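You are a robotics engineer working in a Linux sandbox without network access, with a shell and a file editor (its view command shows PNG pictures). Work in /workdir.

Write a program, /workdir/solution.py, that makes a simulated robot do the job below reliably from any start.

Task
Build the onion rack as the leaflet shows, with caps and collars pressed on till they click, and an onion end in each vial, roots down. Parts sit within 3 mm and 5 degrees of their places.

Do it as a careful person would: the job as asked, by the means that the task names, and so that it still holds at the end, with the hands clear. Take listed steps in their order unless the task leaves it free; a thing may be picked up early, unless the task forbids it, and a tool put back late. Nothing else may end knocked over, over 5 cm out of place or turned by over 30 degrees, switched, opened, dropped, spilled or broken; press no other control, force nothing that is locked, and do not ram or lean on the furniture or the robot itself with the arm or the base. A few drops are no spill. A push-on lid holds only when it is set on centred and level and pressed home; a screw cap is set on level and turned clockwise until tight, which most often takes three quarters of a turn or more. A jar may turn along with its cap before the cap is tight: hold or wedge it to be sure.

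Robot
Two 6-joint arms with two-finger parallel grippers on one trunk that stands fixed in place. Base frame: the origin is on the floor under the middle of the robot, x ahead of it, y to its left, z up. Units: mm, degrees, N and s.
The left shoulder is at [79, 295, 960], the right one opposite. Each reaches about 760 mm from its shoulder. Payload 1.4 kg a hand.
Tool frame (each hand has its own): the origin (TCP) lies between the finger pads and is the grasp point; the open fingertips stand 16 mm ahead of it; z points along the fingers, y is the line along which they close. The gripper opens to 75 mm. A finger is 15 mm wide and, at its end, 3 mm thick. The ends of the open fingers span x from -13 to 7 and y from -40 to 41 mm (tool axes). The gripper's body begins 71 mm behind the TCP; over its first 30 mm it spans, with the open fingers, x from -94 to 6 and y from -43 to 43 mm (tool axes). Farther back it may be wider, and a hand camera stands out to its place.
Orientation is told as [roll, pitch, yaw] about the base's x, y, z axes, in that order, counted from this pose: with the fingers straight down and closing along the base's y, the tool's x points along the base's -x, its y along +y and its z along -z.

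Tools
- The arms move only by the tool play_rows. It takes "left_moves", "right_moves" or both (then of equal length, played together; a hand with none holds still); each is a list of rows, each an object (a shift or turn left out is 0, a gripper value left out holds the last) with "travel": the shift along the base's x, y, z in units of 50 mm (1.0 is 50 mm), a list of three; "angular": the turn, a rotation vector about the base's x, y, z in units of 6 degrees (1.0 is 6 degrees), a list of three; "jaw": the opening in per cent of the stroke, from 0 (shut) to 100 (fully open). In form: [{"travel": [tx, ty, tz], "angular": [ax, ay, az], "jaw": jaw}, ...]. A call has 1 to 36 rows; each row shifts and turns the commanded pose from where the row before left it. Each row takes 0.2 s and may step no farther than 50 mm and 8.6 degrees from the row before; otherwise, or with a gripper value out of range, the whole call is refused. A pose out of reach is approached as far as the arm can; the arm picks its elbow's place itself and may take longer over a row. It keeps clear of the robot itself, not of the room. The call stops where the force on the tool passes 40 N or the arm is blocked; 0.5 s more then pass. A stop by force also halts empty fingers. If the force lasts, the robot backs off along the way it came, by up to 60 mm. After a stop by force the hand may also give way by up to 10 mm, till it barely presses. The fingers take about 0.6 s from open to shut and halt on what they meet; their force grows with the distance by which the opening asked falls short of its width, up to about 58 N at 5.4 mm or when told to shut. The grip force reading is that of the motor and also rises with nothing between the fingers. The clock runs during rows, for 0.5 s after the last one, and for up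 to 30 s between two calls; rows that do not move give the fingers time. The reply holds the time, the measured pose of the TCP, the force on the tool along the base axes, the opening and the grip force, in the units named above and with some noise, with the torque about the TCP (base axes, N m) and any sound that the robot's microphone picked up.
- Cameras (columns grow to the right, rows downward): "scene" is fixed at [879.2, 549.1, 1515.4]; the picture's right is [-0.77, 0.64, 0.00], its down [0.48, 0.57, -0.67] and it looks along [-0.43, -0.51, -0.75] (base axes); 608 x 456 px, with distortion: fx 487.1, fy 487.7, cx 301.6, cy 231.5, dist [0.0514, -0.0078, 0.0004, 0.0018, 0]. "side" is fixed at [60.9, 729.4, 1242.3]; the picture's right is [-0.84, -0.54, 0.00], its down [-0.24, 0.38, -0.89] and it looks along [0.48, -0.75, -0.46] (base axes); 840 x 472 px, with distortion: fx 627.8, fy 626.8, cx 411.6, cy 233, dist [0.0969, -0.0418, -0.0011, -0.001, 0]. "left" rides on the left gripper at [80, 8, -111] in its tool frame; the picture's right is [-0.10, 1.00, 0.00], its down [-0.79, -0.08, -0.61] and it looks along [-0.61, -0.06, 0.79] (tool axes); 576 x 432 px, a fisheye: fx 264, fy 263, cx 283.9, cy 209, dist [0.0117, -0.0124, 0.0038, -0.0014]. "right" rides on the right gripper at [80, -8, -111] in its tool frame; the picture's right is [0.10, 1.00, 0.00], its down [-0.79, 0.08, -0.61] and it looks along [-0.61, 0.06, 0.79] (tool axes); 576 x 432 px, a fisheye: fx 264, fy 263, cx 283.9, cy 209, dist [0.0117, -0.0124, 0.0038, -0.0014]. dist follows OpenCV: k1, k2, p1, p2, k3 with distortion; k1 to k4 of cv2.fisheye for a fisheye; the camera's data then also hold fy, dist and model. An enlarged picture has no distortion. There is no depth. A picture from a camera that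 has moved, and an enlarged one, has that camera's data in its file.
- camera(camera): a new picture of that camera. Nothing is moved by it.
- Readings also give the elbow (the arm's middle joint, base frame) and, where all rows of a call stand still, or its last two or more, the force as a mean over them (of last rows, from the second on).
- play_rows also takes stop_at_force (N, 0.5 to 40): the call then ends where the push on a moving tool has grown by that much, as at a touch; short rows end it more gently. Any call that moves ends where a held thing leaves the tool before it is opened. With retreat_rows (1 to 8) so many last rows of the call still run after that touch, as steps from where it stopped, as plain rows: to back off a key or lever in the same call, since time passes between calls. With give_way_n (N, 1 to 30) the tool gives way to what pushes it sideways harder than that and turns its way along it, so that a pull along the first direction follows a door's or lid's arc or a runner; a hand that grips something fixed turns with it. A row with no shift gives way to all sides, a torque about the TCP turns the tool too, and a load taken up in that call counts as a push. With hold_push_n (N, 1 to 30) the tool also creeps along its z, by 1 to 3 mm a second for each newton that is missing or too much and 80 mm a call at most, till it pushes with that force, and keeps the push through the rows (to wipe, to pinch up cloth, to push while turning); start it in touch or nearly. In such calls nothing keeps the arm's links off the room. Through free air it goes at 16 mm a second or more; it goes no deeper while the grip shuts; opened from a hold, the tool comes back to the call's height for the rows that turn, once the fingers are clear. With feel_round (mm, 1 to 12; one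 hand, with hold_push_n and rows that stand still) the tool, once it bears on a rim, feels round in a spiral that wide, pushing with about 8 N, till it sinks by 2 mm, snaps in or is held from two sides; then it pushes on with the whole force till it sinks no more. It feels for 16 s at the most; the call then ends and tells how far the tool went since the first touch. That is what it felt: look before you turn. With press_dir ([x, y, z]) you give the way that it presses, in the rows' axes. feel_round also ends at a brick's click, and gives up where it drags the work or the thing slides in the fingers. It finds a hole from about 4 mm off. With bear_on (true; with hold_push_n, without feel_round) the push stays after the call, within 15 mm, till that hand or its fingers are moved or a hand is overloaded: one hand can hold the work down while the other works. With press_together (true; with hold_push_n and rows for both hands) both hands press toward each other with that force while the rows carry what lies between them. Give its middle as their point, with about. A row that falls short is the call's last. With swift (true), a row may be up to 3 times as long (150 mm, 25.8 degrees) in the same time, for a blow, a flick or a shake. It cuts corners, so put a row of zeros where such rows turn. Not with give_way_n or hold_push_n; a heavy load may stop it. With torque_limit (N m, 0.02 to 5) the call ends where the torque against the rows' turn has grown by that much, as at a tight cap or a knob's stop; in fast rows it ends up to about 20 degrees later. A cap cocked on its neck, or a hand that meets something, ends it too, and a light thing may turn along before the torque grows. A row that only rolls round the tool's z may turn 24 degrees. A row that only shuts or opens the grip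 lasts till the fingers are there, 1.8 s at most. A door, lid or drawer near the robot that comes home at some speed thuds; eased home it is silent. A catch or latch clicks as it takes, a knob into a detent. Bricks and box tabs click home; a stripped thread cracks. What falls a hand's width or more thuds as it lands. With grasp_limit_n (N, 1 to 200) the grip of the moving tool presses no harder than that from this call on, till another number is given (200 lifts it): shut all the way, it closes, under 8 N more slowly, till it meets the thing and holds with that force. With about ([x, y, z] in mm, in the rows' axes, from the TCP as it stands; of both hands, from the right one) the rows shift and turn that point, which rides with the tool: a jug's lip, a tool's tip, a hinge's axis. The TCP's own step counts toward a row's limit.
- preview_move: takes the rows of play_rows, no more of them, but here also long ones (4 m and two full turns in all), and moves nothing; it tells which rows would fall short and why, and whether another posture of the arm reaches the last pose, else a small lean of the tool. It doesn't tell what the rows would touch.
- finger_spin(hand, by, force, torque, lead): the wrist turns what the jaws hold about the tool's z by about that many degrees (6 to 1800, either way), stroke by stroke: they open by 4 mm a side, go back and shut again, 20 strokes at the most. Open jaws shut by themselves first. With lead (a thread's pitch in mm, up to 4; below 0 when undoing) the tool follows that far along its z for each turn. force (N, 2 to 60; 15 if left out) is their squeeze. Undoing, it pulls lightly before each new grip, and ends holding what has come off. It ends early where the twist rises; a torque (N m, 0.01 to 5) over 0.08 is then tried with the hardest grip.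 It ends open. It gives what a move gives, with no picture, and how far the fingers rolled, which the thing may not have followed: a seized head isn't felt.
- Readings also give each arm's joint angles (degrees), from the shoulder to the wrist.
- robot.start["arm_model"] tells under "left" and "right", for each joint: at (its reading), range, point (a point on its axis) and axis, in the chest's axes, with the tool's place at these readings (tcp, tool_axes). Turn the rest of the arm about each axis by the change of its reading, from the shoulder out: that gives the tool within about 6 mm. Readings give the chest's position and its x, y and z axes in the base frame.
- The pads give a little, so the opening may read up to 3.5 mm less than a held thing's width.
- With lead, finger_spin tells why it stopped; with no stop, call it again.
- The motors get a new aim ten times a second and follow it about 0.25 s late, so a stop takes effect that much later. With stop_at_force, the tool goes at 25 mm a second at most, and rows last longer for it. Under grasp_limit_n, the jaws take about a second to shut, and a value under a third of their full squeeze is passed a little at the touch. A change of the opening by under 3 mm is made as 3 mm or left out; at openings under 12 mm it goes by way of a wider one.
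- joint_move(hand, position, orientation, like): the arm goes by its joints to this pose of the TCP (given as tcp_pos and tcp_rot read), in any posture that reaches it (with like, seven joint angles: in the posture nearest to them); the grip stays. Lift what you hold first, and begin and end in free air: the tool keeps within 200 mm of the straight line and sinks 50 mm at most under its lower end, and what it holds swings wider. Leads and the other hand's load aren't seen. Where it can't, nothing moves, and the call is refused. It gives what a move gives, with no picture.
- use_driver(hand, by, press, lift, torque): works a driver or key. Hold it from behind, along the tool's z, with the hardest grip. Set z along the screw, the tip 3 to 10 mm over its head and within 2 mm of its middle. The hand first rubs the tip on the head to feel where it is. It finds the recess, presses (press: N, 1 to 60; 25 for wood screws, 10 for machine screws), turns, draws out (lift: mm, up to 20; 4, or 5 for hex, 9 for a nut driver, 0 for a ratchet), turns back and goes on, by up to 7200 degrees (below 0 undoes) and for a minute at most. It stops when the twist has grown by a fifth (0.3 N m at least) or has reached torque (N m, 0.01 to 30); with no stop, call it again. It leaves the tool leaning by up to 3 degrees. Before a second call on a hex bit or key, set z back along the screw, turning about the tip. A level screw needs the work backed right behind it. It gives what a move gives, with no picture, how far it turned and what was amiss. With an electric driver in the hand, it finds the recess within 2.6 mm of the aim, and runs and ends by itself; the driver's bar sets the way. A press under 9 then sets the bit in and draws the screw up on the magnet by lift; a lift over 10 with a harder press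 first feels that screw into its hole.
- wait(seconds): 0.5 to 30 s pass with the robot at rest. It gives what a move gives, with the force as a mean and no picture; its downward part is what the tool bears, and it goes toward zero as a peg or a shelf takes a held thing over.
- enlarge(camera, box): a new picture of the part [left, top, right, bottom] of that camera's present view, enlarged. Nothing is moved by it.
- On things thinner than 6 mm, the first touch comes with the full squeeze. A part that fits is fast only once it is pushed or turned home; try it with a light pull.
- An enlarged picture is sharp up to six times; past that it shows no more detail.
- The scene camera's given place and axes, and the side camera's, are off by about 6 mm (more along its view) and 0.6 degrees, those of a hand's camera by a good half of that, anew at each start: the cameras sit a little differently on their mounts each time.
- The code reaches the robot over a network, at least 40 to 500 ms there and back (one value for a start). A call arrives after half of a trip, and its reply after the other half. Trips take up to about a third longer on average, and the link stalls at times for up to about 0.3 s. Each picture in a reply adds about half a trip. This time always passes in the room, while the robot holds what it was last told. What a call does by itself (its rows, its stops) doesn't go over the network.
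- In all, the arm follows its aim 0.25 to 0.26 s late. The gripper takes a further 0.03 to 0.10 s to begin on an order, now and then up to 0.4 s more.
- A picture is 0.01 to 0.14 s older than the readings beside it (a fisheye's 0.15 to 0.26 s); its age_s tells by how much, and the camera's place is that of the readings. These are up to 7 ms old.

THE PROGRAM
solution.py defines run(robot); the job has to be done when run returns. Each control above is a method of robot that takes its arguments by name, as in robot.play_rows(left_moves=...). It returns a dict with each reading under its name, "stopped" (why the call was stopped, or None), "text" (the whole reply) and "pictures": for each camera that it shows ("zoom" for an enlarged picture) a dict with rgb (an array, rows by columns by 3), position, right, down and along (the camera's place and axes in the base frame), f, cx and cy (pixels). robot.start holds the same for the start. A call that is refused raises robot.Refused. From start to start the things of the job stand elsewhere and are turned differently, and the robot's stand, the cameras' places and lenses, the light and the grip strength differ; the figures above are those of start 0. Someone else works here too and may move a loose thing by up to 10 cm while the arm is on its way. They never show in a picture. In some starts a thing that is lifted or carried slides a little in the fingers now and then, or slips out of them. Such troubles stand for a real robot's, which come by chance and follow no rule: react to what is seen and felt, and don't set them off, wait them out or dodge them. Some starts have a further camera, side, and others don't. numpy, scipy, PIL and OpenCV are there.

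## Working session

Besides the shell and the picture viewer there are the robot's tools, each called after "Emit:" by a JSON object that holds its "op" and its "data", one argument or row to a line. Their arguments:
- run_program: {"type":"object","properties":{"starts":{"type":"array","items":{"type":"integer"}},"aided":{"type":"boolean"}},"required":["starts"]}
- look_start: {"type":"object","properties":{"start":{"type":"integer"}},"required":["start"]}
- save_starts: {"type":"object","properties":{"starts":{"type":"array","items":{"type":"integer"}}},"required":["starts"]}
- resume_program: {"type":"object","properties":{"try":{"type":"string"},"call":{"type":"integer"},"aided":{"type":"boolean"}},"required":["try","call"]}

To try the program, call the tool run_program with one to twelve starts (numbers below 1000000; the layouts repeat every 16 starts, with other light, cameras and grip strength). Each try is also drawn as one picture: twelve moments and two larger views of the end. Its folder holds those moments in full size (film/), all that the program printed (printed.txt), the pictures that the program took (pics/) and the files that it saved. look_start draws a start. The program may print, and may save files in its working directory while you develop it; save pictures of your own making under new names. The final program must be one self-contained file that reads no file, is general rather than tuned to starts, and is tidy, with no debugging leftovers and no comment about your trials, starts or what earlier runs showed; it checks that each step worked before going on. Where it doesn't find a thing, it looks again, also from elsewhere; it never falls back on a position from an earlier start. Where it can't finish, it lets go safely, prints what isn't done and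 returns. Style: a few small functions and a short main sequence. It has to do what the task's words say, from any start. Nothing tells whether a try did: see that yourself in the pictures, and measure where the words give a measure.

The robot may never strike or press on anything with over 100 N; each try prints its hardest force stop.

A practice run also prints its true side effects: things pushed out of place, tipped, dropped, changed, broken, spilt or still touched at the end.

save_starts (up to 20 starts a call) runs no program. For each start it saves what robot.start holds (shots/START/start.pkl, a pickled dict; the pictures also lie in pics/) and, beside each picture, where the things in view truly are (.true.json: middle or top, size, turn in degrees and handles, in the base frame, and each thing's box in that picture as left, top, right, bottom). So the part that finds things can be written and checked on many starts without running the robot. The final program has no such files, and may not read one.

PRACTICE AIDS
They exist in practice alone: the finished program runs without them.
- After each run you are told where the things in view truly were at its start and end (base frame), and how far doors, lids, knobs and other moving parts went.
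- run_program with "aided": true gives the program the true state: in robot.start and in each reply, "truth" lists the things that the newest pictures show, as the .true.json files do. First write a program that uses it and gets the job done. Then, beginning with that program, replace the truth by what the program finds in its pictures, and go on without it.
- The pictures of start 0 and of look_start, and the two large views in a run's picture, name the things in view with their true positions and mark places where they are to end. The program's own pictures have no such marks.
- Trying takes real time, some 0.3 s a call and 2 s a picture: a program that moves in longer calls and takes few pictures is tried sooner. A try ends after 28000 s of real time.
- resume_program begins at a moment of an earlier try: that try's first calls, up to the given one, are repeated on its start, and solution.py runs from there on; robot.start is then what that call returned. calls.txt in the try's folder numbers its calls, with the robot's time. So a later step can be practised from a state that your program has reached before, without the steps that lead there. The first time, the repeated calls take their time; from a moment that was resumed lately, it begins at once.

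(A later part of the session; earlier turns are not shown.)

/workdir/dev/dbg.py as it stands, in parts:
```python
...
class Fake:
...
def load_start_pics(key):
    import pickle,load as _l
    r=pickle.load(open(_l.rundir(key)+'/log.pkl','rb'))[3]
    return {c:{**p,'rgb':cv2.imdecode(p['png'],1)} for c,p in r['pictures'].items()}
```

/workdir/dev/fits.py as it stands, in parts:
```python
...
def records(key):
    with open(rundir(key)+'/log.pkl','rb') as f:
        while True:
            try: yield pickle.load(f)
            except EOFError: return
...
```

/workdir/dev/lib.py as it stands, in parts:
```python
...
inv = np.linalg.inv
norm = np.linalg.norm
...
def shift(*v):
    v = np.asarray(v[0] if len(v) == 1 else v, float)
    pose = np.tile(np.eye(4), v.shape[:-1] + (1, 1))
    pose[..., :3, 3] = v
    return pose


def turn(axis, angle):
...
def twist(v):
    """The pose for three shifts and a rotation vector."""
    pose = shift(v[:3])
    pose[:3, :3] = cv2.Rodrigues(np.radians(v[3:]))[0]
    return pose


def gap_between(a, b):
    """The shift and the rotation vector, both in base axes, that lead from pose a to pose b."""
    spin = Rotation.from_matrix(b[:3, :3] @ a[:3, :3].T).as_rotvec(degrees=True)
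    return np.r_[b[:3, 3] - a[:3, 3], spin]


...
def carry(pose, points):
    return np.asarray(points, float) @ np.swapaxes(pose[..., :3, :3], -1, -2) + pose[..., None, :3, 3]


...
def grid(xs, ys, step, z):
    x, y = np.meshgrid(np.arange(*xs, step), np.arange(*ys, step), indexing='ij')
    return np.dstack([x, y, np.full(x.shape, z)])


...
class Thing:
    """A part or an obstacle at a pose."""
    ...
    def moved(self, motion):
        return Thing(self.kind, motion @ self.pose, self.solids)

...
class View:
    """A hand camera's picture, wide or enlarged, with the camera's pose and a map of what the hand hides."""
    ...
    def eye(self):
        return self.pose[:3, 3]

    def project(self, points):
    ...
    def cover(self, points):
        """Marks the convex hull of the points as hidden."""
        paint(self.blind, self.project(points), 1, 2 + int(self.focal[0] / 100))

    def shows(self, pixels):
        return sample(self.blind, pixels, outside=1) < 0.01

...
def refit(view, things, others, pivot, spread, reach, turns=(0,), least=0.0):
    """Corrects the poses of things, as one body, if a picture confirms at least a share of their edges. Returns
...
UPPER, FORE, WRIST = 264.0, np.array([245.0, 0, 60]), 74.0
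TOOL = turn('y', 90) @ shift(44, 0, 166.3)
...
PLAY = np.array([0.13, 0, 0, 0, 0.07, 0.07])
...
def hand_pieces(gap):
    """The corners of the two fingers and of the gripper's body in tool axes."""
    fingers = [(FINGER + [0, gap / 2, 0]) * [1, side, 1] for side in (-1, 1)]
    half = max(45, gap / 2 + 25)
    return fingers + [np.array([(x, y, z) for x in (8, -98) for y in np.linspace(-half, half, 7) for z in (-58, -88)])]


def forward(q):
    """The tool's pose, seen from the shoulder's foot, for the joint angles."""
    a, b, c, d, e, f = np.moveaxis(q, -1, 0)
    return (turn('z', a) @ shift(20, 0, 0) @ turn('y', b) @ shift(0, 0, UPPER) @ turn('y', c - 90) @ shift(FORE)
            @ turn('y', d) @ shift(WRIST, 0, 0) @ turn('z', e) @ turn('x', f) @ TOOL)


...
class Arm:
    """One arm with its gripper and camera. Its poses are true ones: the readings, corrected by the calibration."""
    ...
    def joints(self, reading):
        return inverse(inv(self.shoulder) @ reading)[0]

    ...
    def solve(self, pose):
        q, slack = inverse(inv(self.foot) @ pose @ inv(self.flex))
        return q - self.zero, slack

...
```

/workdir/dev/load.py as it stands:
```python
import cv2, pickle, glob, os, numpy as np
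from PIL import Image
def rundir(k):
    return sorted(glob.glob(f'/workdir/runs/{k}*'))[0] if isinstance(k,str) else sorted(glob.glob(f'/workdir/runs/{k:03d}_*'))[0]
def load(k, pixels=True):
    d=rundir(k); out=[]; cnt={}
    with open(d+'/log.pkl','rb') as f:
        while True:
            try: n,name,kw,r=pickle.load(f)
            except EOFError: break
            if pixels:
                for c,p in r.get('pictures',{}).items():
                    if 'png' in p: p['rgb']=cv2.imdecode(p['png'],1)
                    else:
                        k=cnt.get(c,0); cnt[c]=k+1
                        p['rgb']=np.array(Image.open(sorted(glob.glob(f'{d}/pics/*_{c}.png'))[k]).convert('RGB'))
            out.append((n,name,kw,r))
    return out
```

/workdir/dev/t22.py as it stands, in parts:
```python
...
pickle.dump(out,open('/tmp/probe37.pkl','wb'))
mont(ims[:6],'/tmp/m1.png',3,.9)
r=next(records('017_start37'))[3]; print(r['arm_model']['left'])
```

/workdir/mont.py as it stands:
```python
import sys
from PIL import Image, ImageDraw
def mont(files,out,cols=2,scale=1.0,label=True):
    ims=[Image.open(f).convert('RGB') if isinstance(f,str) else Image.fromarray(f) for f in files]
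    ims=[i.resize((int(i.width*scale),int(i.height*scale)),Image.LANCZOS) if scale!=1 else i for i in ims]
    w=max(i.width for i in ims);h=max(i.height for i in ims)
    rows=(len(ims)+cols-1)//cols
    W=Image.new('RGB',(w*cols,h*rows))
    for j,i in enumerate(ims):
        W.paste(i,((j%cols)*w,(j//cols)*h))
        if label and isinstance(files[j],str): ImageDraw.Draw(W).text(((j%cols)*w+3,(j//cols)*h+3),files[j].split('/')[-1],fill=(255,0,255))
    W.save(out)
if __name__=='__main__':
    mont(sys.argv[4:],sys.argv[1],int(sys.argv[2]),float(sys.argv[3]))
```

```bash
cd /workdir/dev && export OMP_NUM_THREADS=1 OPENBLAS_NUM_THREADS=1 && cat > mksight.py <<'EOF'
"""mksight.py RUN: camera poses relative to the true base, with the motor angles, from all pictures that show the base well"""
from dbg import *
from fits import records
import pickle,glob,os
from multiprocessing import Pool
def one(d):
    cv2.setNumThreads(1)
    key=os.path.basename(d); out=dict(key=key,rows=[],cal={}); pics={}; b=None
    for n,name,kw,r in records(key):
        if name=='start': arms={s:Arm(Fake({**r,'pictures':load_start_pics(key)}),s) for s in('left','right')}
        for t in r.get('truth',[]):
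            if t['name']=='slate base': b=t
        if name=='play_rows':
            side='left' if 'left_moves' in kw else 'right'; a=arms[side]; a.reply=r; m=a.joints(a.reading); a.q=np.clip(a.q,m-PLAY,m+PLAY)
        if name in('camera','enlarge'):
            p=list(r['pictures'].values())[0]; a=arms[kw['camera']]; pics[n]=(p,a.side,a.reply,a.q.copy(),b)
        if name=='note' and kw.get('what')=='cal': out['cal'][kw['side']]={**kw,'shoulder':arms[kw['side']].shoulder,'given':arms[kw['side']].given_mount}
        jobs=[]
        if name=='note' and kw.get('what')=='stock':
            T=[Thing(k,P,s) for k,P,s in kw['things']]; jobs=[(m,pose,tool,gap,T[:kw['rack']],[]) for m,pose,tool,gap in kw['views']]
        if name=='note' and kw.get('what')=='align' and kw['things'][0][0]=='base' and kw['share']>.6:
            jobs=[(kw['pic'],kw['pose'],kw['tool'],kw['gap'],[Thing(k,kw['move']@P,s) for k,P,s in kw['things']],[Thing(*t) for t in kw['others']])]
        for m,pose,tool,gap,rack,others in jobs:
            p,side,reply,q,bb=pics.pop(m); p['rgb']=cv2.imdecode(p['png'],1); v=View(p); v.pose=pose
            for piece in hand_pieces(gap): v.cover(carry(tool,piece))
            rack=[t.moved(np.eye(4)) for t in rack]; shown=v.shows(v.project(rack[0].skin)).mean()
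            if shown<(.6 if v.fisheye is not None else .15) or len(rack)>4: continue
            for k in range(2): s=refit(v,rack,others,shift(rack[0].middle),[6,6,6,2,2,2],12 if k==0 else 3)
            if s<.7: continue
            B=shift(*bb['centre'][:2],740)@turn('z',bb['yaw'])
            if B[:3,0]@rack[0].pose[:3,0]<0: B=B@turn('z',180)
            out['rows'].append(dict(n=m,side=side,q=q,joints=reply[side+'_joint angles'],B=B,seen=inv(rack[0].pose)@v.pose,wide=v.fisheye is not None,share=s,shown=shown,gap=gap))
    return out
if __name__=='__main__':
    with Pool(2) as P: R=P.map(one,sorted(glob.glob('/workdir/runs/%s*'%sys.argv[1])),1)
    pickle.dump(R,open('/tmp/sight_%s.pkl'%sys.argv[1],'wb'))
    for S in R: print(S['key'],[(s,sum(r['side']==s and r['wide'] for r in S['rows']),sum(r['side']==s and not r['wide'] for r in S['rows'])) for s in('left','right')])
EOF
time python3 mksight.py 017
cat > t23.py <<'EOF'
from dbg import *
import pickle
S=[s for s in pickle.load(open('/tmp/sight_017.pkl','rb')) if s['key'].endswith('37')][0]; c=S['cal']['left']
R=[r for r in S['rows'] if r['side']=='left' and r['wide']]; B=R[0]['B']
D=[(r['q'],r['B']@r['seen']) for r in R]; nw=len(D)
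J={}
for n,name,kw,r in load('018_start37',False):
    if name=='play_rows': j=np.array(r['left_joint angles'])
    if name=='camera': J[len(J)]=j
for k,(q,s) in enumerate(pickle.load(open('/tmp/probe37.pkl','rb'))):
    q=q.copy()
    if q[2]<23: q[1:4]=J[k][[1,3,4]]+[-.2,.6,-.3]
    D.append((q,B@s))
def fk(q,x):
    E=[twist(e) for e in x.reshape(-1,6)]; a,b,c_,d,e,f=q.T
    return (c['shoulder']@E[0]@turn('z',a)@shift(20,0,0)@E[1]@turn('y',b)@shift(0,0,UPPER)@E[2]@turn('y',c_-90)@shift(FORE)@E[3]@turn('y',d)@shift(WRIST,0,0)@E[4]@turn('z',e)@E[5]@turn('x',f)@TOOL@E[6]@c['mount'])
Q=np.array([d[0] for d in D]); C=[d[1] for d in D]
def err(x): return np.array([gap_between(a,b) for a,b in zip(fk(Q,x),C)])
f=least_squares(lambda x:np.r_[(err(x)/[1,1,1,.2,.2,.2]).ravel(),x/np.tile([10,10,10,4,4,4],7)],np.zeros(42))
print(f.x.reshape(7,6).round(1)); e=err(f.x); print('rms',e[:nw].std(0),e[nw:].std(0))
for q,a,b in list(zip(Q,err(np.zeros(42)),e))[:nw+10:1]: print(q.round(0),a.round(1),b.round(1))
EOF
python3 t23.py | tail -48
```

```text
017_start32 [('left', 9, 3), ('right', 9, 3)]
017_start33 [('left', 8, 10), ('right', 12, 3)]
017_start34 [('left', 9, 6), ('right', 12, 0)]
017_start35 [('left', 16, 6), ('right', 17, 3)]
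017_start36 [('left', 33, 9), ('right', 32, 0)]
017_start37 [('left', 24, 13), ('right', 26, 3)]
017_start38 [('left', 23, 4), ('right', 26, 3)]
017_start39 [('left', 12, 6), ('right', 9, 0)]
[[-14.1   4.1   3.2   0.4  -0.6   0.4]
 [ 15.2  -3.4   3.3   0.1   0.6   0.6]
 [ -1.7  -3.6   6.9  -0.5   1.8  -0.8]
 [-10.3  -3.6  -8.3   1.2  -2.1  -0.3]
 [  0.4  -3.9  -1.   -1.1  -2.3  -0.6]
 [ -2.9   9.6  -1.1   1.6  -1.1  -0.6]
 [ -0.4   0.8  -3.   -0.1   0.4   1.5]]
rms [2.28 1.97 2.16 0.24 0.21 0.3 ] [2.84 1.67 1.27 0.09 0.34 0.17]
[-33.  28.  71.  65.   7. -22.] [-6.9  1.6 -0.6 -1.2 -2.7 -2.3] [ 0.1  0.5  0.4 -0.2 -0.3  0.1]
[ 2. 20. 81. 60. -3.  6.] [-7.   4.4  2.5  0.4 -3.3 -2.1] [-1.6 -1.1  3.  -0.2  0.2  0.3]
[ 8. 15. 95. 73.  1.  6.] [-7.8  6.5  0.2 -0.2 -3.5 -2. ] [ 1.2  1.4 -0.6 -0.3 -0.2  0.3]
[-27.  24.  84.  75.  -0. -29.] [-4.9  5.9 -7.2 -2.4 -3.1 -2.6] [ 4.7  3.  -7.1 -0.6 -0.6 -0.4]
[-40.  53.  47.  74.  -3.  22.] [-3.8 -1.1 -2.7 -2.  -2.8 -2.2] [-2.2  0.2  2.7 -0.1 -0.2 -0.5]
[-18.  38.  78.  40. -22.  34.] [-2.1  0.8 -0.5 -0.9 -4.7 -2. ] [ 0.2 -0.6 -0.5  0.  -0.4 -0.2]
[-36.  24.  81.  54.   1.  -3.] [-4.3  0.3 -1.9 -1.6 -3.2 -2.6] [ 2.9 -0.1 -0.9 -0.5 -0.4 -0.1]
[-56.  60.  36.  71.  32. -64.] [-11.9   0.9   3.6  -1.2  -0.5  -2.2] [-2.6  3.3  2.8 -0.4  0.  -0.5]
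[-30.  47.  57.  76.   4. -42.] [-7.4  2.4 -0.2 -1.8 -2.2 -2.3] [-1.4 -0.7  0.3  0.1 -0.  -0.4]
[-34.  28.  71.  67.   8. -25.] [-6.9  1.4 -1.4 -1.4 -2.5 -2.4] [ 0.6  0.4 -0.9 -0.2 -0.3 -0.1]
[ 2. 21. 80. 61. -2.  4.] [-6.3  5.8  2.6  0.3 -3.2 -2.1] [-0.9  0.1  3.2 -0.3  0.3  0.2]
[ 9. 15. 95. 73.  0.  6.] [-8.2  7.9 -0.  -0.2 -3.6 -2.2] [ 0.7  2.7 -0.8 -0.3 -0.2  0.2]
[-27.  23.  84.  76.   0. -29.] [-5.8 -2.1  2.7 -1.4 -2.3 -1.7] [ 3.6 -4.8  3.1  0.3  0.2  0.5]
[-29.  51.  49.  74.  -3.  22.] [-4.7 -0.3 -1.7 -1.5 -3.2 -2. ] [-3.5 -1.5  2.5 -0.  -0.2 -0.3]
[ -5.  32.  86.  39. -22.  36.] [-2.1  3.   1.  -0.1 -4.6 -2. ] [ 0.7 -0.2 -0.4  0.  -0.1 -0.1]
[-24.  18.  88.  53.   1.  -4.] [-4.6  2.9 -1.8 -1.  -3.4 -2.4] [ 3.2  1.1 -1.8 -0.4 -0.3  0.2]
[-46.  56.  43.  69.  33. -65.] [-10.1  -2.2   2.3  -1.   -0.9  -1.8] [-0.4 -0.9 -0.8 -0.1 -0.2  0. ]
[-20.  47.  56.  77.   4. -43.] [-8.7  2.   0.5 -1.4 -2.5 -2.2] [-2.9 -2.5  0.4  0.2  0.  -0.3]
[-33.  29.  70.  67.   7. -24.] [-6.8  1.7 -1.1 -1.4 -2.6 -2.3] [ 0.3  0.6 -0.3 -0.2 -0.3  0. ]
[ 9. 15. 94. 74.  0.  7.] [-12.4   3.3   2.2   0.2  -3.8  -1.7] [-3.7 -1.9  1.6  0.  -0.4  0.7]
[-32.  55.  42.  78.  -4.  23.] [-2.3  0.6 -4.6 -1.7 -3.1 -2. ] [-2.3  0.3  0.9 -0.1 -0.2 -0.4]
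[-28.  51.  36.  71.   1.  -3.] [-1.4  4.4 -6.3 -1.2 -3.1 -1.9] [-3.   3.  -0.9 -0.4 -0.1 -0.2]
[-46.  54.  45.  66.  32. -62.] [-10.1  -2.7   2.   -0.9  -1.2  -1.8] [-0.2 -1.8 -0.8 -0.1 -0.4  0.1]
[-23.  45.  59.  76.   4. -43.] [-8.9  0.5  0.6 -1.2 -2.6 -2.1] [-2.5 -3.5  0.3  0.4 -0.2 -0.2]
[-25.  72.  24.  67.   6. -19.] [ 5.7  9.1 -7.8 -0.6 -1.8 -1.1] [ 5.3  3.6 -3.2  0.2  0.8  0.5]
[-25.  72.  18.  70.   6. -19.] [ 7.   7.4 -5.6 -0.5 -2.1 -1.1] [ 5.2  2.3 -0.1  0.2  0.6  0.4]
[-25.  66.  34.  63.   6. -19.] [ 0.9  7.3 -4.9 -0.7 -2.1 -1.6] [ 2.3  2.  -1.7  0.2  0.5  0.2]
[-25.  60.  43.  59.   6. -19.] [-3.8  4.7 -1.9 -0.6 -2.5 -1.9] [-0.9 -0.5 -0.1  0.3  0.1 -0. ]
[-25.  57.  50.  57.   6. -18.] [-5.7  3.7 -0.9 -0.8 -2.6 -2.1] [-1.7 -1.3  0.1  0.2 -0.  -0.1]
[-25.  53.  55.  55.   6. -19.] [-5.4  3.7 -0.4 -0.8 -2.6 -2.3] [-0.5 -1.1 -0.2  0.1  0.  -0.1]
[-25.  54.  50.  57.   6. -19.] [-6.6  3.5  0.  -0.8 -2.8 -2.1] [-2.8 -1.1  1.2  0.1 -0.2 -0. ]
[-25.  59.  42.  60.   6. -19.] [-3.8  3.8 -2.2 -0.8 -2.5 -2.1] [-1.3 -1.   0.1  0.   0.1 -0.2]
[-25.  65.  31.  65.   6. -19.] [ 1.   5.5 -5.5 -0.7 -2.2 -1.7] [ 1.4  0.8 -1.6  0.1  0.5  0. ]
[-25.  71.  20.  71.   6. -19.] [ 6.3  6.8 -7.1 -0.6 -1.9 -1.4] [ 4.6  2.1 -1.7  0.1  0.7  0.1]
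real	0m42.516s
user	1m18.907s
sys	0m1.796s
```

```bash
cd /workdir/dev && export OMP_NUM_THREADS=1 OPENBLAS_NUM_THREADS=1 && cat > t24.py <<'EOF'
from dbg import *
import pickle
import matplotlib; matplotlib.use('Agg'); import matplotlib.pyplot as plt
A=pickle.load(open('/tmp/sight_017.pkl','rb'))
fig,ax=plt.subplots(6,6,figsize=(18,12))
for row,(k,side) in enumerate([(5,'left'),(5,'right'),(4,'left'),(4,'right'),(6,'left'),(6,'right')]):
    S=A[k]; c=S['cal'][side]; R=[r for r in S['rows'] if r['side']==side]
    D=[(r['q'],r['B']@r['seen'],r['wide']) for r in R]
    if row==0: D+=[(q,R[0]['B']@s,True) for q,s in pickle.load(open('/tmp/probe37.pkl','rb'))]
    Q=np.array([d[0] for d in D]); E=[]
    for q,cam,w in D:
        T=c['shoulder']@forward(q); e=gap_between(T,cam@inv(c['mount'])); Rz=turn('z',-q[0])[:3,:3]
        E.append(np.r_[Rz@e[:3],Rz@e[3:]])
    E=np.array(E)
    for j in range(6):
        ax[row,j].scatter(Q[:,1],E[:,j],c=Q[:,2],cmap='jet',vmin=20,vmax=130,s=14); ax[row,j].set_title(S['key'][-2:]+side[0]+' '+['rad','tan','z','rot rad','rot tan','rot z'][j],fontsize=9); ax[row,j].grid()
plt.tight_layout(); plt.savefig('/tmp/m1.png',dpi=90)
EOF
python3 t24.py
```

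```text
Traceback (most recent call last):
  File "/workdir/dev/t24.py", line 3, in <module>
    import matplotlib; matplotlib.use('Agg'); import matplotlib.pyplot as plt
    ^^^^^^^^^^^^^^^^^
ModuleNotFoundError: No module named 'matplotlib'
```

```bash
cd /workdir/dev && export OMP_NUM_THREADS=1 OPENBLAS_NUM_THREADS=1 && cat > plot.py <<'EOF'
import cv2,numpy as np
def panel(x,y,c=None,title='',xr=None,yr=None,cr=None,size=(280,190)):
    w,h=size; im=np.full((h,w,3),255,np.uint8); x=np.asarray(x,float); y=np.asarray(y,float)
    xr=xr or (x.min(),x.max()+1e-9); yr=yr or (y.min(),y.max()+1e-9)
    c=np.zeros(len(x)) if c is None else np.asarray(c,float); cr=cr or (c.min(),c.max()+1e-9)
    col=cv2.applyColorMap(np.clip(255*(c-cr[0])/(cr[1]-cr[0]),0,255).astype(np.uint8)[:,None],cv2.COLORMAP_JET)[:,0]
    U=lambda x:(8+(w-16)*(x-xr[0])/(xr[1]-xr[0])); V=lambda y:(h-10-(h-30)*(y-yr[0])/(yr[1]-yr[0]))
    cv2.line(im,(0,int(V(0))),(w,int(V(0))),(200,200,200),1)
    for a,b,k in zip(U(x),V(y),col): cv2.circle(im,(int(a),int(b)),2,k.tolist(),-1)
    cv2.putText(im,'%s x%.0f..%.0f y%.1f..%.1f'%(title,*xr,*yr),(3,12),0,.38,(0,0,0),1); cv2.rectangle(im,(0,0),(w-1,h-1),(0,0,0),1)
    return im
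def sheet(rows,f='/tmp/m1.png'): cv2.imwrite(f,np.vstack([np.hstack(r) for r in rows]))
EOF
cat > t24.py <<'EOF'
from dbg import *
from plot import *
import pickle
A=pickle.load(open('/tmp/sight_017.pkl','rb')); rows=[]
for row,(k,side) in enumerate([(5,'left'),(5,'right'),(4,'left'),(4,'right'),(6,'left'),(6,'right')]):
    S=A[k]; c=S['cal'][side]; R=[r for r in S['rows'] if r['side']==side]
    D=[(r['q'],r['B']@r['seen'],r['wide']) for r in R]
    if row==0: D+=[(q,R[0]['B']@s,True) for q,s in pickle.load(open('/tmp/probe37.pkl','rb'))]
    Q=np.array([d[0] for d in D]); E=[]
    for q,cam,w in D:
        T=c['shoulder']@forward(q); e=gap_between(T,cam@inv(c['mount'])); Rz=turn('z',-q[0])[:3,:3]
        E.append(np.r_[Rz@e[:3],Rz@e[3:]])
    E=np.array(E)
    rows.append([panel(Q[:,1],E[:,j],Q[:,2],S['key'][-2:]+side[0]+' '+['rad','tan','z','rot rad','rot tan','rot z'][j],(0,75),(-20,20) if j<3 else (-6,6),(20,130)) for j in range(6)])
sheet(rows)
EOF
python3 t24.py
```

```text
(no output)
```

View /tmp/m1.png

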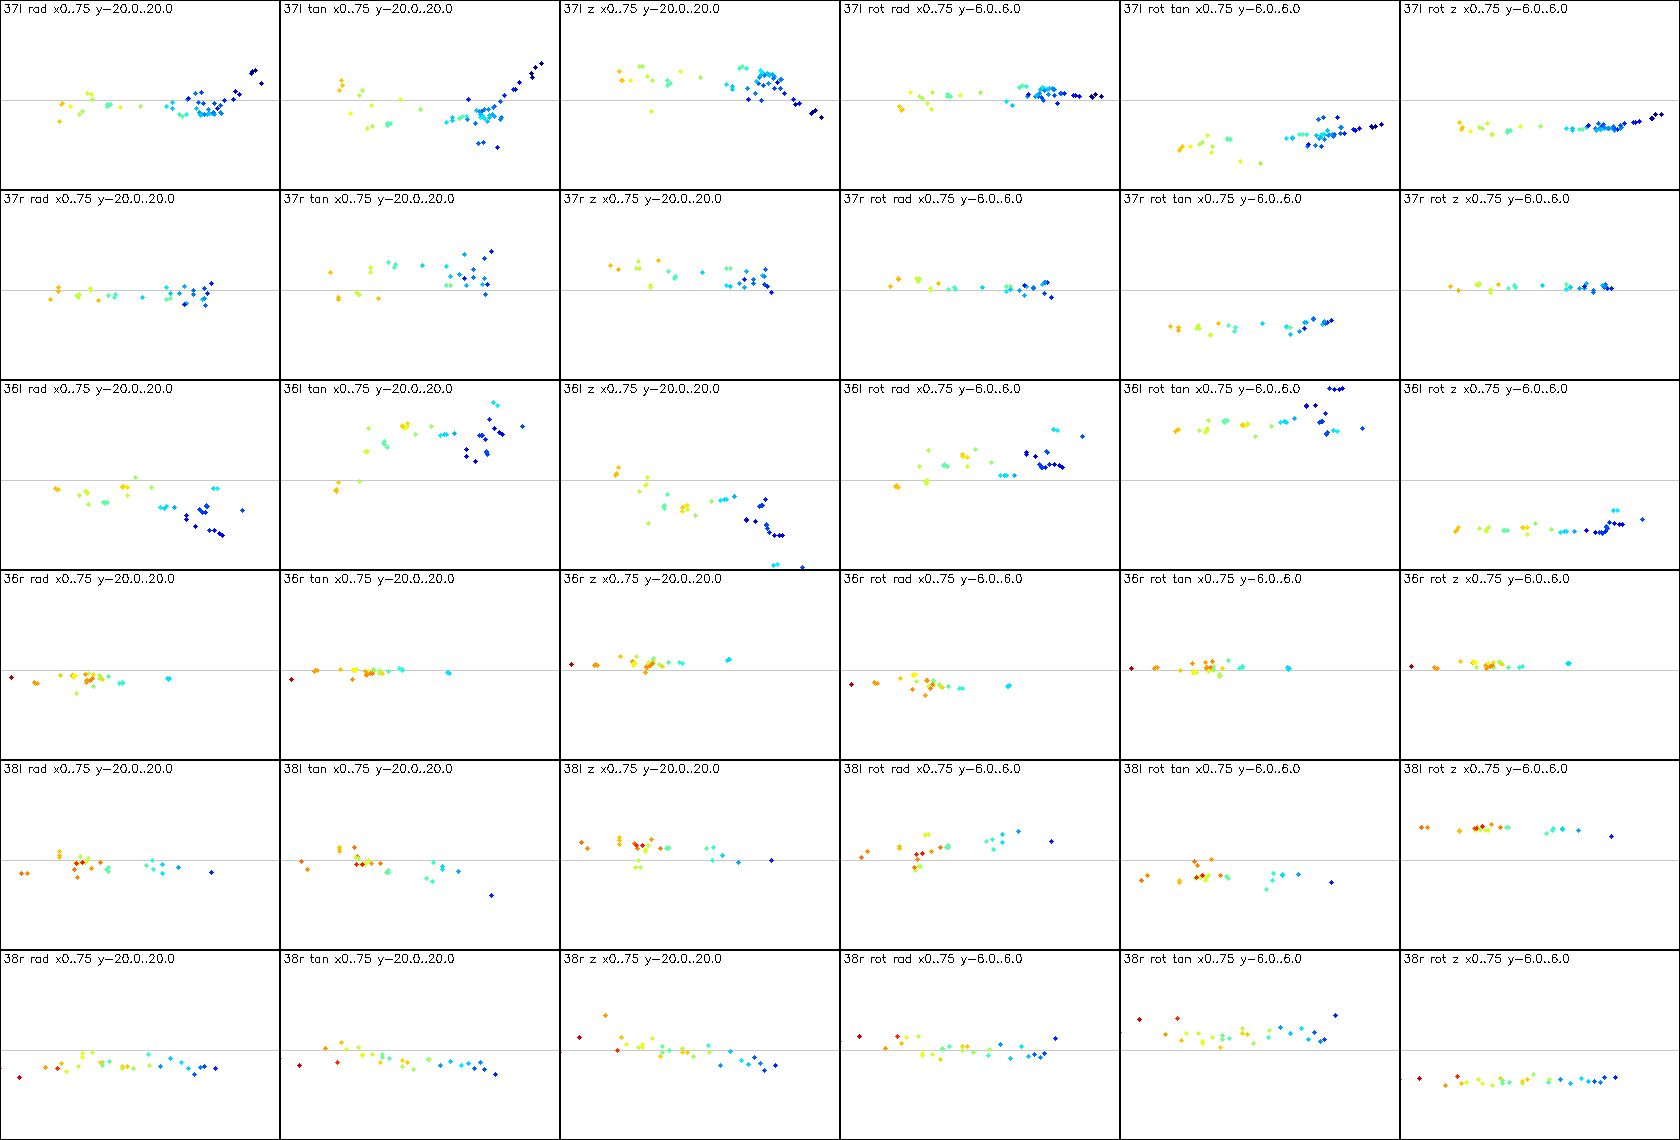

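```bash
cd /workdir/dev && export OMP_NUM_THREADS=1 OPENBLAS_NUM_THREADS=1 && cat > t25.py <<'EOF'
from dbg import *
from plot import *
import pickle
A=pickle.load(open('/tmp/sight_017.pkl','rb')); rows=[]
def exact(q,T):
    return least_squares(lambda x:gap_between(forward(x),T)*[1,1,1,5,5,5],q).x
for row,(k,side) in enumerate([(5,'left'),(5,'right'),(4,'left'),(1,'right'),(6,'left'),(6,'right')]):
    S=A[k]; c=S['cal'][side]; R=[r for r in S['rows'] if r['side']==side]
    D=[(r['q'],r['B']@r['seen'],r['wide']) for r in R]
    if row==0: D+=[(q,R[0]['B']@s,True) for q,s in pickle.load(open('/tmp/probe37.pkl','rb'))]
    Q=np.array([d[0] for d in D]); E=np.array([exact(q,inv(c['shoulder'])@cam@inv(c['mount']))-q for q,cam,w in D])
    rows.append([panel(Q[:,2],E[:,j],Q[:,1]+Q[:,2]+Q[:,3],S['key'][-2:]+side[0]+' J%d'%(j+1),(15,135),(-8,8),(110,190)) for j in range(6)])
    if row==0:
        for q,e in list(zip(Q,E))[-16:-6]: print(q.round(0),e.round(1))
sheet(rows)
EOF
python3 t25.py
```

```text
[-25.  72.  24.  67.   6. -19.] [ 0.9 -3.8  8.8 -7.1 -0.4  2. ]
[-25.  70.  23.  68.   6. -19.] [ 0.8 -2.2  5.3 -5.3 -0.3  1.9]
[-25.  66.  34.  63.   6. -19.] [ 0.4 -4.3  8.8 -6.9 -0.4  2. ]
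[-25.  60.  43.  59.   6. -19.] [-0.1 -4.8  8.8 -6.7 -0.1  1.9]
[-25.  57.  50.  57.   6. -18.] [-0.4 -4.8  8.3 -6.4 -0.2  1.8]
[-25.  53.  55.  55.   6. -19.] [-0.4 -4.3  7.1 -5.7 -0.3  1.9]
[-25.  54.  50.  57.   6. -19.] [-0.4 -5.2  8.8 -6.6 -0.1  1.8]
[-25.  59.  42.  60.   6. -19.] [-0.2 -4.8  8.9 -6.8 -0.3  1.9]
[-25.  65.  31.  65.   6. -19.] [ 0.2 -4.6  9.6 -7.4 -0.3  1.9]
[-25.  69.  23.  70.   6. -19.] [ 0.7 -2.9  6.9 -6.2 -0.5  2. ]
```

View /tmp/m1.png

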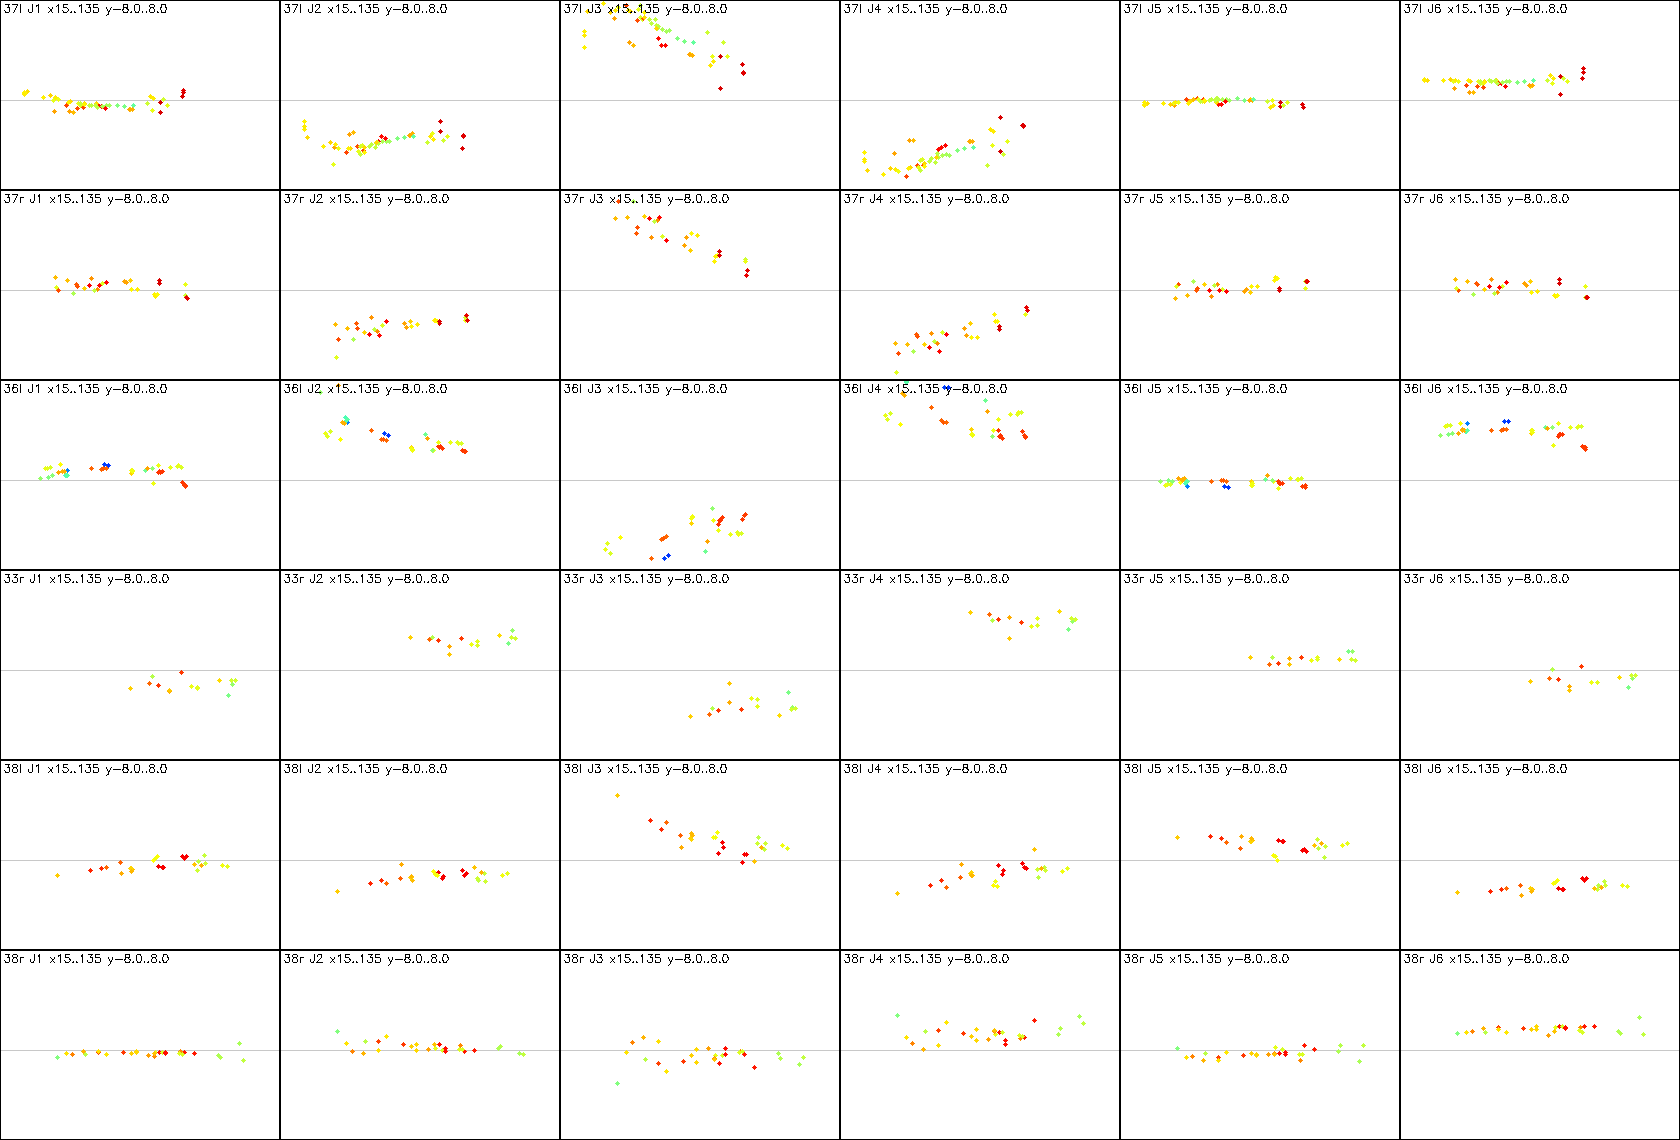

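```bash
cd /workdir/dev && export OMP_NUM_THREADS=1 OPENBLAS_NUM_THREADS=1 && cat > t26.py <<'EOF'
from dbg import *
import pickle
A=pickle.load(open('/tmp/sight_017.pkl','rb'))
def gaps(a,b):
    return np.c_[b[:,:3,3]-a[:,:3,3],Rotation.from_matrix(b[:,:3,:3]@np.swapaxes(a[:,:3,:3],1,2)).as_rotvec(degrees=True)]
def jac(q):
    T=forward(q); return np.stack([gaps(T,forward(q+.01*e))/.01 for e in np.eye(6)],2)
def data(k,side):
    S=A[k]; c=S['cal'][side]; R=[r for r in S['rows'] if r['side']==side]
    D=[(r['q'],r['B']@r['seen'],r['wide']) for r in R]
    if (k,side)==(5,'left'): D+=[(q,R[0]['B']@s,True) for q,s in pickle.load(open('/tmp/probe37.pkl','rb')) if q[2]>23]
    D=[d for d in D if d[0][2]>23]
    return np.array([d[0] for d in D]),inv(c['shoulder'])@np.array([d[1] for d in D]),c['mount']
def plain(q,x): return forward(q+x[:6])
def split(q,x):
    T=forward(q+x[:6]); P=forward(q); T[:,:3,3]=P[:,:3,3]+x[6]*(T[:,:3,3]-P[:,:3,3]); return T
def split2(q,x):
    T=forward(q+x[:6]); T[:,:3,3]=forward(q+x[6:12])[:,:3,3]; return T
def clipped(q,x):
    T=forward(q+x[:6]); P=forward(q); e=T[:,:3,3]-P[:,:3,3]; T[:,:3,3]=P[:,:3,3]+e*np.minimum(1,(5+x[6])/(norm(e,axis=1,keepdims=True)+1e-9)); return T
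def capped(q,x):
    r=q+x[:6]; P=forward(q); goal=forward(r); goal[:,:3,3]=P[:,:3,3]+x[6]*(goal[:,:3,3]-P[:,:3,3])
    D=np.linalg.solve(jac(r),gaps(forward(r),goal)[...,None])[...,0]
    s=np.minimum(1,(8.6+x[7])/(np.abs(D).max(1,keepdims=True)+1e-9)); return forward(r+s*D)
def damped(q,x):
    r=q+x[:6]; P=forward(q); goal=forward(r); goal[:,:3,3]=P[:,:3,3]+x[6]*(goal[:,:3,3]-P[:,:3,3])
    W=np.r_[[1]*3,[17.45]*3]; J=jac(r)*W[:,None]; e=gaps(forward(r),goal)*W
    D=np.linalg.solve(np.swapaxes(J,1,2)@J+np.eye(6)*np.exp(x[7])*.1,(np.swapaxes(J,1,2)@e[...,None]))[...,0]
    return forward(r+D)
MODELS=dict(plain=(plain,[3]*6),split=(split,[3]*6+[.5]),split2=(split2,[3]*6+[1]*6),clipped=(clipped,[3]*6+[4]),capped=(capped,[3]*6+[.5,5]),damped=(damped,[3]*6+[.5,3]))
def fit(name,Q,C,mount,foot=(2,2,2,.1,.1,.1)):
    f,sp=MODELS[name]; sp=np.r_[sp,[1.5]*3,[.4]*3,foot]
    def err(x): x=x*sp; return gaps(twist(x[-6:])@f(Q,x[:-12])@twist(x[-12:-6]),C@inv(mount))
    F=least_squares(lambda x:np.r_[(err(x)/[1.2,1.2,1.2,.25,.25,.25]).ravel(),x],np.full(len(sp),.01),loss='soft_l1')
    return F.cost,F.x*sp,err(F.x)
if __name__=='__main__':
  for k,side in [(5,'left'),(5,'right'),(4,'left'),(4,'right'),(6,'left'),(6,'right'),(1,'left'),(3,'right')]:
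    Q,C,mount=data(k,side); print(A[k]['key'],side,len(Q))
    for name in MODELS:
        c,x,e=fit(name,Q,C,mount,(30,30,10,.1,.1,.1) if name=='plain' else (2,2,2,.1,.1,.1)); print('  %-8s %5.0f'%(name,c),'rms %.1f %.2f'%(np.sqrt((e[:,:3]**2).mean()),np.sqrt((e[:,3:]**2).mean())),x[:-12].round(1),x[-6:-3].round(0))
EOF
time python3 t26.py
```

```text
017_start37 left 50
  plain      178 rms 2.4 0.26 [ 0.3  0.3  0.3 -3.6 -1.   2.4] [-14.   0.   5.]
  split      181 rms 2.4 0.26 [ 0.4  0.7 -0.5 -3.3 -1.1  2.5  0.7] [-12.  -1.   2.]
  split2     181 rms 2.4 0.26 [ 0.4 -1.  -1.  -1.  -1.1  2.5  0.   0.5 -0.4 -2.1 -0.   0.4] [-12.  -1.   2.]
  clipped    180 rms 2.3 0.26 [ 0.5  1.5 -2.7 -1.9 -1.   2.5  5.9] [-13.  -1.   0.]
  capped     132 rms 1.3 0.28 [ 2.1  3.5 -2.2 -4.1 -1.   3.4  0.3 -1.3] [-10.   0.   4.]
  damped     180 rms 2.4 0.26 [ 0.4  1.  -0.9 -3.2 -1.1  2.5  0.6  0.8] [-12.  -1.   2.]
017_start37 right 29
  plain       38 rms 0.7 0.18 [-0.1  1.  -0.7 -2.1  0.4 -0.1] [-12.  -2.   1.]
  split       43 rms 0.7 0.18 [-0.2  1.4 -1.2 -2.1  0.4 -0.1  0.8] [-10.  -1.   1.]
  split2      44 rms 0.7 0.18 [-0.3 -0.7 -0.7 -0.7  0.4 -0.3 -0.2  1.  -0.8 -1.7  0.5  0.1] [-10.  -2.   1.]
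  clipped     46 rms 0.8 0.18 [-0.2  1.5 -1.7 -1.8  0.4 -0.2  4.9] [-10.  -1.  -1.]
  capped      43 rms 0.7 0.18 [-0.2  1.4 -1.2 -2.1  0.4 -0.1  0.8 -0. ] [-10.  -1.   1.]
  damped      43 rms 0.7 0.18 [-0.2  1.4 -1.3 -2.1  0.4 -0.1  0.8 -0.4] [-10.  -1.   1.]
017_start36 left 42
  plain      118 rms 1.5 0.24 [ 0.2  0.7 -1.7  5.7 -0.6  3.8] [ 14.  -1. -14.]
  split      129 rms 1.6 0.24 [ 0.2  0.9 -1.5  5.3 -0.5  3.8  1. ] [ 14.  -1. -11.]
  split2     131 rms 1.5 0.24 [ 0.3  1.5  1.5  1.5 -0.6  3.9 -0.   0.7 -1.4  5.4  0.1  0.3] [ 14.  -1. -11.]
  clipped    133 rms 1.5 0.24 [ 0.1  0.5 -1.9  6.  -0.7  3.4 13.3] [ 14.  -0. -14.]
  capped     129 rms 1.6 0.24 [ 0.2  0.9 -1.5  5.3 -0.5  3.8  1.  -0. ] [ 14.  -1. -11.]
  damped     129 rms 1.6 0.24 [ 0.2  0.9 -1.5  5.3 -0.6  3.8  1.  -0.1] [ 14.  -1. -11.]
017_start36 right 32
  plain       33 rms 0.6 0.16 [ 0.2  0.3 -0.2  0.8 -1.  -0.3] [ 0.  1. -4.]
  split       35 rms 0.7 0.17 [-0.  -0.1  0.3  0.6 -1.1 -0.5  0.5] [ 0.  1. -3.]
  split2      33 rms 0.6 0.16 [-0.1  0.3  0.3  0.3 -1.1 -0.7  0.   0.3 -0.   0.6 -0.4  0.1] [ 0.  0. -2.]
  clipped     34 rms 0.6 0.16 [ 0.2  0.4 -0.1  0.5 -1.  -0.3  0. ] [ 0.  1. -3.]
  capped      35 rms 0.7 0.17 [-0.  -0.2  0.4  0.5 -1.1 -0.5  0.5 -0. ] [ 0.  1. -3.]
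  damped      34 rms 0.6 0.17 [-0.1  0.1  0.7  0.1 -1.1 -0.6  0.2  3.8] [ 1.  1. -2.]
017_start38 left 27
  plain       54 rms 1.2 0.25 [-0.8  1.  -0.3 -0.7  0.9 -2.9] [-3.  5.  1.]
  split       62 rms 1.3 0.27 [-0.  -3.   1.8  1.   1.  -2.4 -0.3] [-3.  4. -0.]
  split2      57 rms 1.2 0.26 [-0.5 -0.  -0.  -0.   0.9 -2.6 -0.7  1.2 -0.6 -0.3  0.9 -0.4] [-2.  4.  0.]
  clipped     57 rms 1.2 0.25 [-0.7  1.  -0.4 -0.6  0.9 -2.9  3.1] [-3.  5.  0.]
  capped      62 rms 1.3 0.27 [-0.1 -2.9  1.8  1.   1.  -2.4 -0.4  0. ] [-3.  4.  0.]
  damped      62 rms 1.3 0.27 [-0.1 -2.9  1.8  0.9  1.  -2.4 -0.4  0.3] [-3.  4.  0.]
017_start38 right 29
  plain       56 rms 1.2 0.23 [-0.6  1.  -0.1  1.1 -0.   2. ] [2. 1. 2.]
  split       57 rms 1.1 0.22 [-0.5  1.  -0.4  1.3 -0.1  2.   1.2] [2. 2. 1.]
  split2      57 rms 1.1 0.22 [-0.5  0.7  0.7  0.7 -0.1  2.  -0.7  1.2 -0.3  1.5  0.3  0.4] [2. 1. 1.]
  clipped     58 rms 1.1 0.23 [-0.6  0.9 -0.3  1.4 -0.   2.   6.3] [1. 1. 1.]
  capped      57 rms 1.1 0.22 [-0.5  1.  -0.3  1.3 -0.1  2.   1.2 -0. ] [2. 2. 1.]
  damped      57 rms 1.1 0.22 [-0.5  1.  -0.4  1.4 -0.1  2.   1.2  0.4] [2. 1. 1.]
017_start33 left 18
  plain       23 rms 0.5 0.23 [ 0.3  0.3 -0.6  1.7 -0.7 -2.3] [ 3.  3. -3.]
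  split       26 rms 0.5 0.23 [ 0.3  0.5 -0.7  1.5 -0.7 -2.2  1.1] [ 2.  3. -1.]
  split2      27 rms 0.5 0.23 [ 0.4  0.4  0.4  0.4 -0.6 -2.2  0.3  0.5 -0.6  1.6 -0.9 -0.3] [ 3.  3. -1.]
  clipped     25 rms 0.5 0.23 [ 0.3  0.5 -0.7  1.6 -0.7 -2.3 -0.3] [ 2.  3. -2.]
  capped      26 rms 0.5 0.23 [ 0.3  0.5 -0.7  1.5 -0.7 -2.2  1.1  0. ] [ 2.  3. -1.]
  damped      26 rms 0.5 0.23 [ 0.3  0.5 -0.7  1.5 -0.7 -2.2  1.1  0. ] [ 2.  3. -1.]
017_start35 right 20
  plain       34 rms 0.7 0.18 [ 0.4  0.6  0.1  0.3 -2.1  0.4] [-1.  2. -1.]
  split       34 rms 0.8 0.19 [ 0.2  0.5  0.6 -0.2 -2.2  0.3  0.6] [-0.  1. -0.]
  split2      34 rms 0.7 0.19 [ 0.3  0.3  0.3  0.3 -2.1  0.4  0.   0.3  0.2 -0.  -1.  -0.2] [-0.  1. -0.]
  clipped     33 rms 0.7 0.20 [ 0.3  0.4  0.3  0.1 -2.2  0.4 -0.9] [-0.  1. -1.]
  capped      34 rms 0.7 0.19 [ 0.2  0.5  0.6 -0.2 -2.2  0.3  0.6 -0. ] [-0.  1. -0.]
  damped      34 rms 0.7 0.19 [ 0.2  0.5  0.5 -0.2 -2.2  0.3  0.6 -0.1] [-0.  1. -0.]
real	0m21.916s
user	0m21.136s
sys	0m0.046s
```

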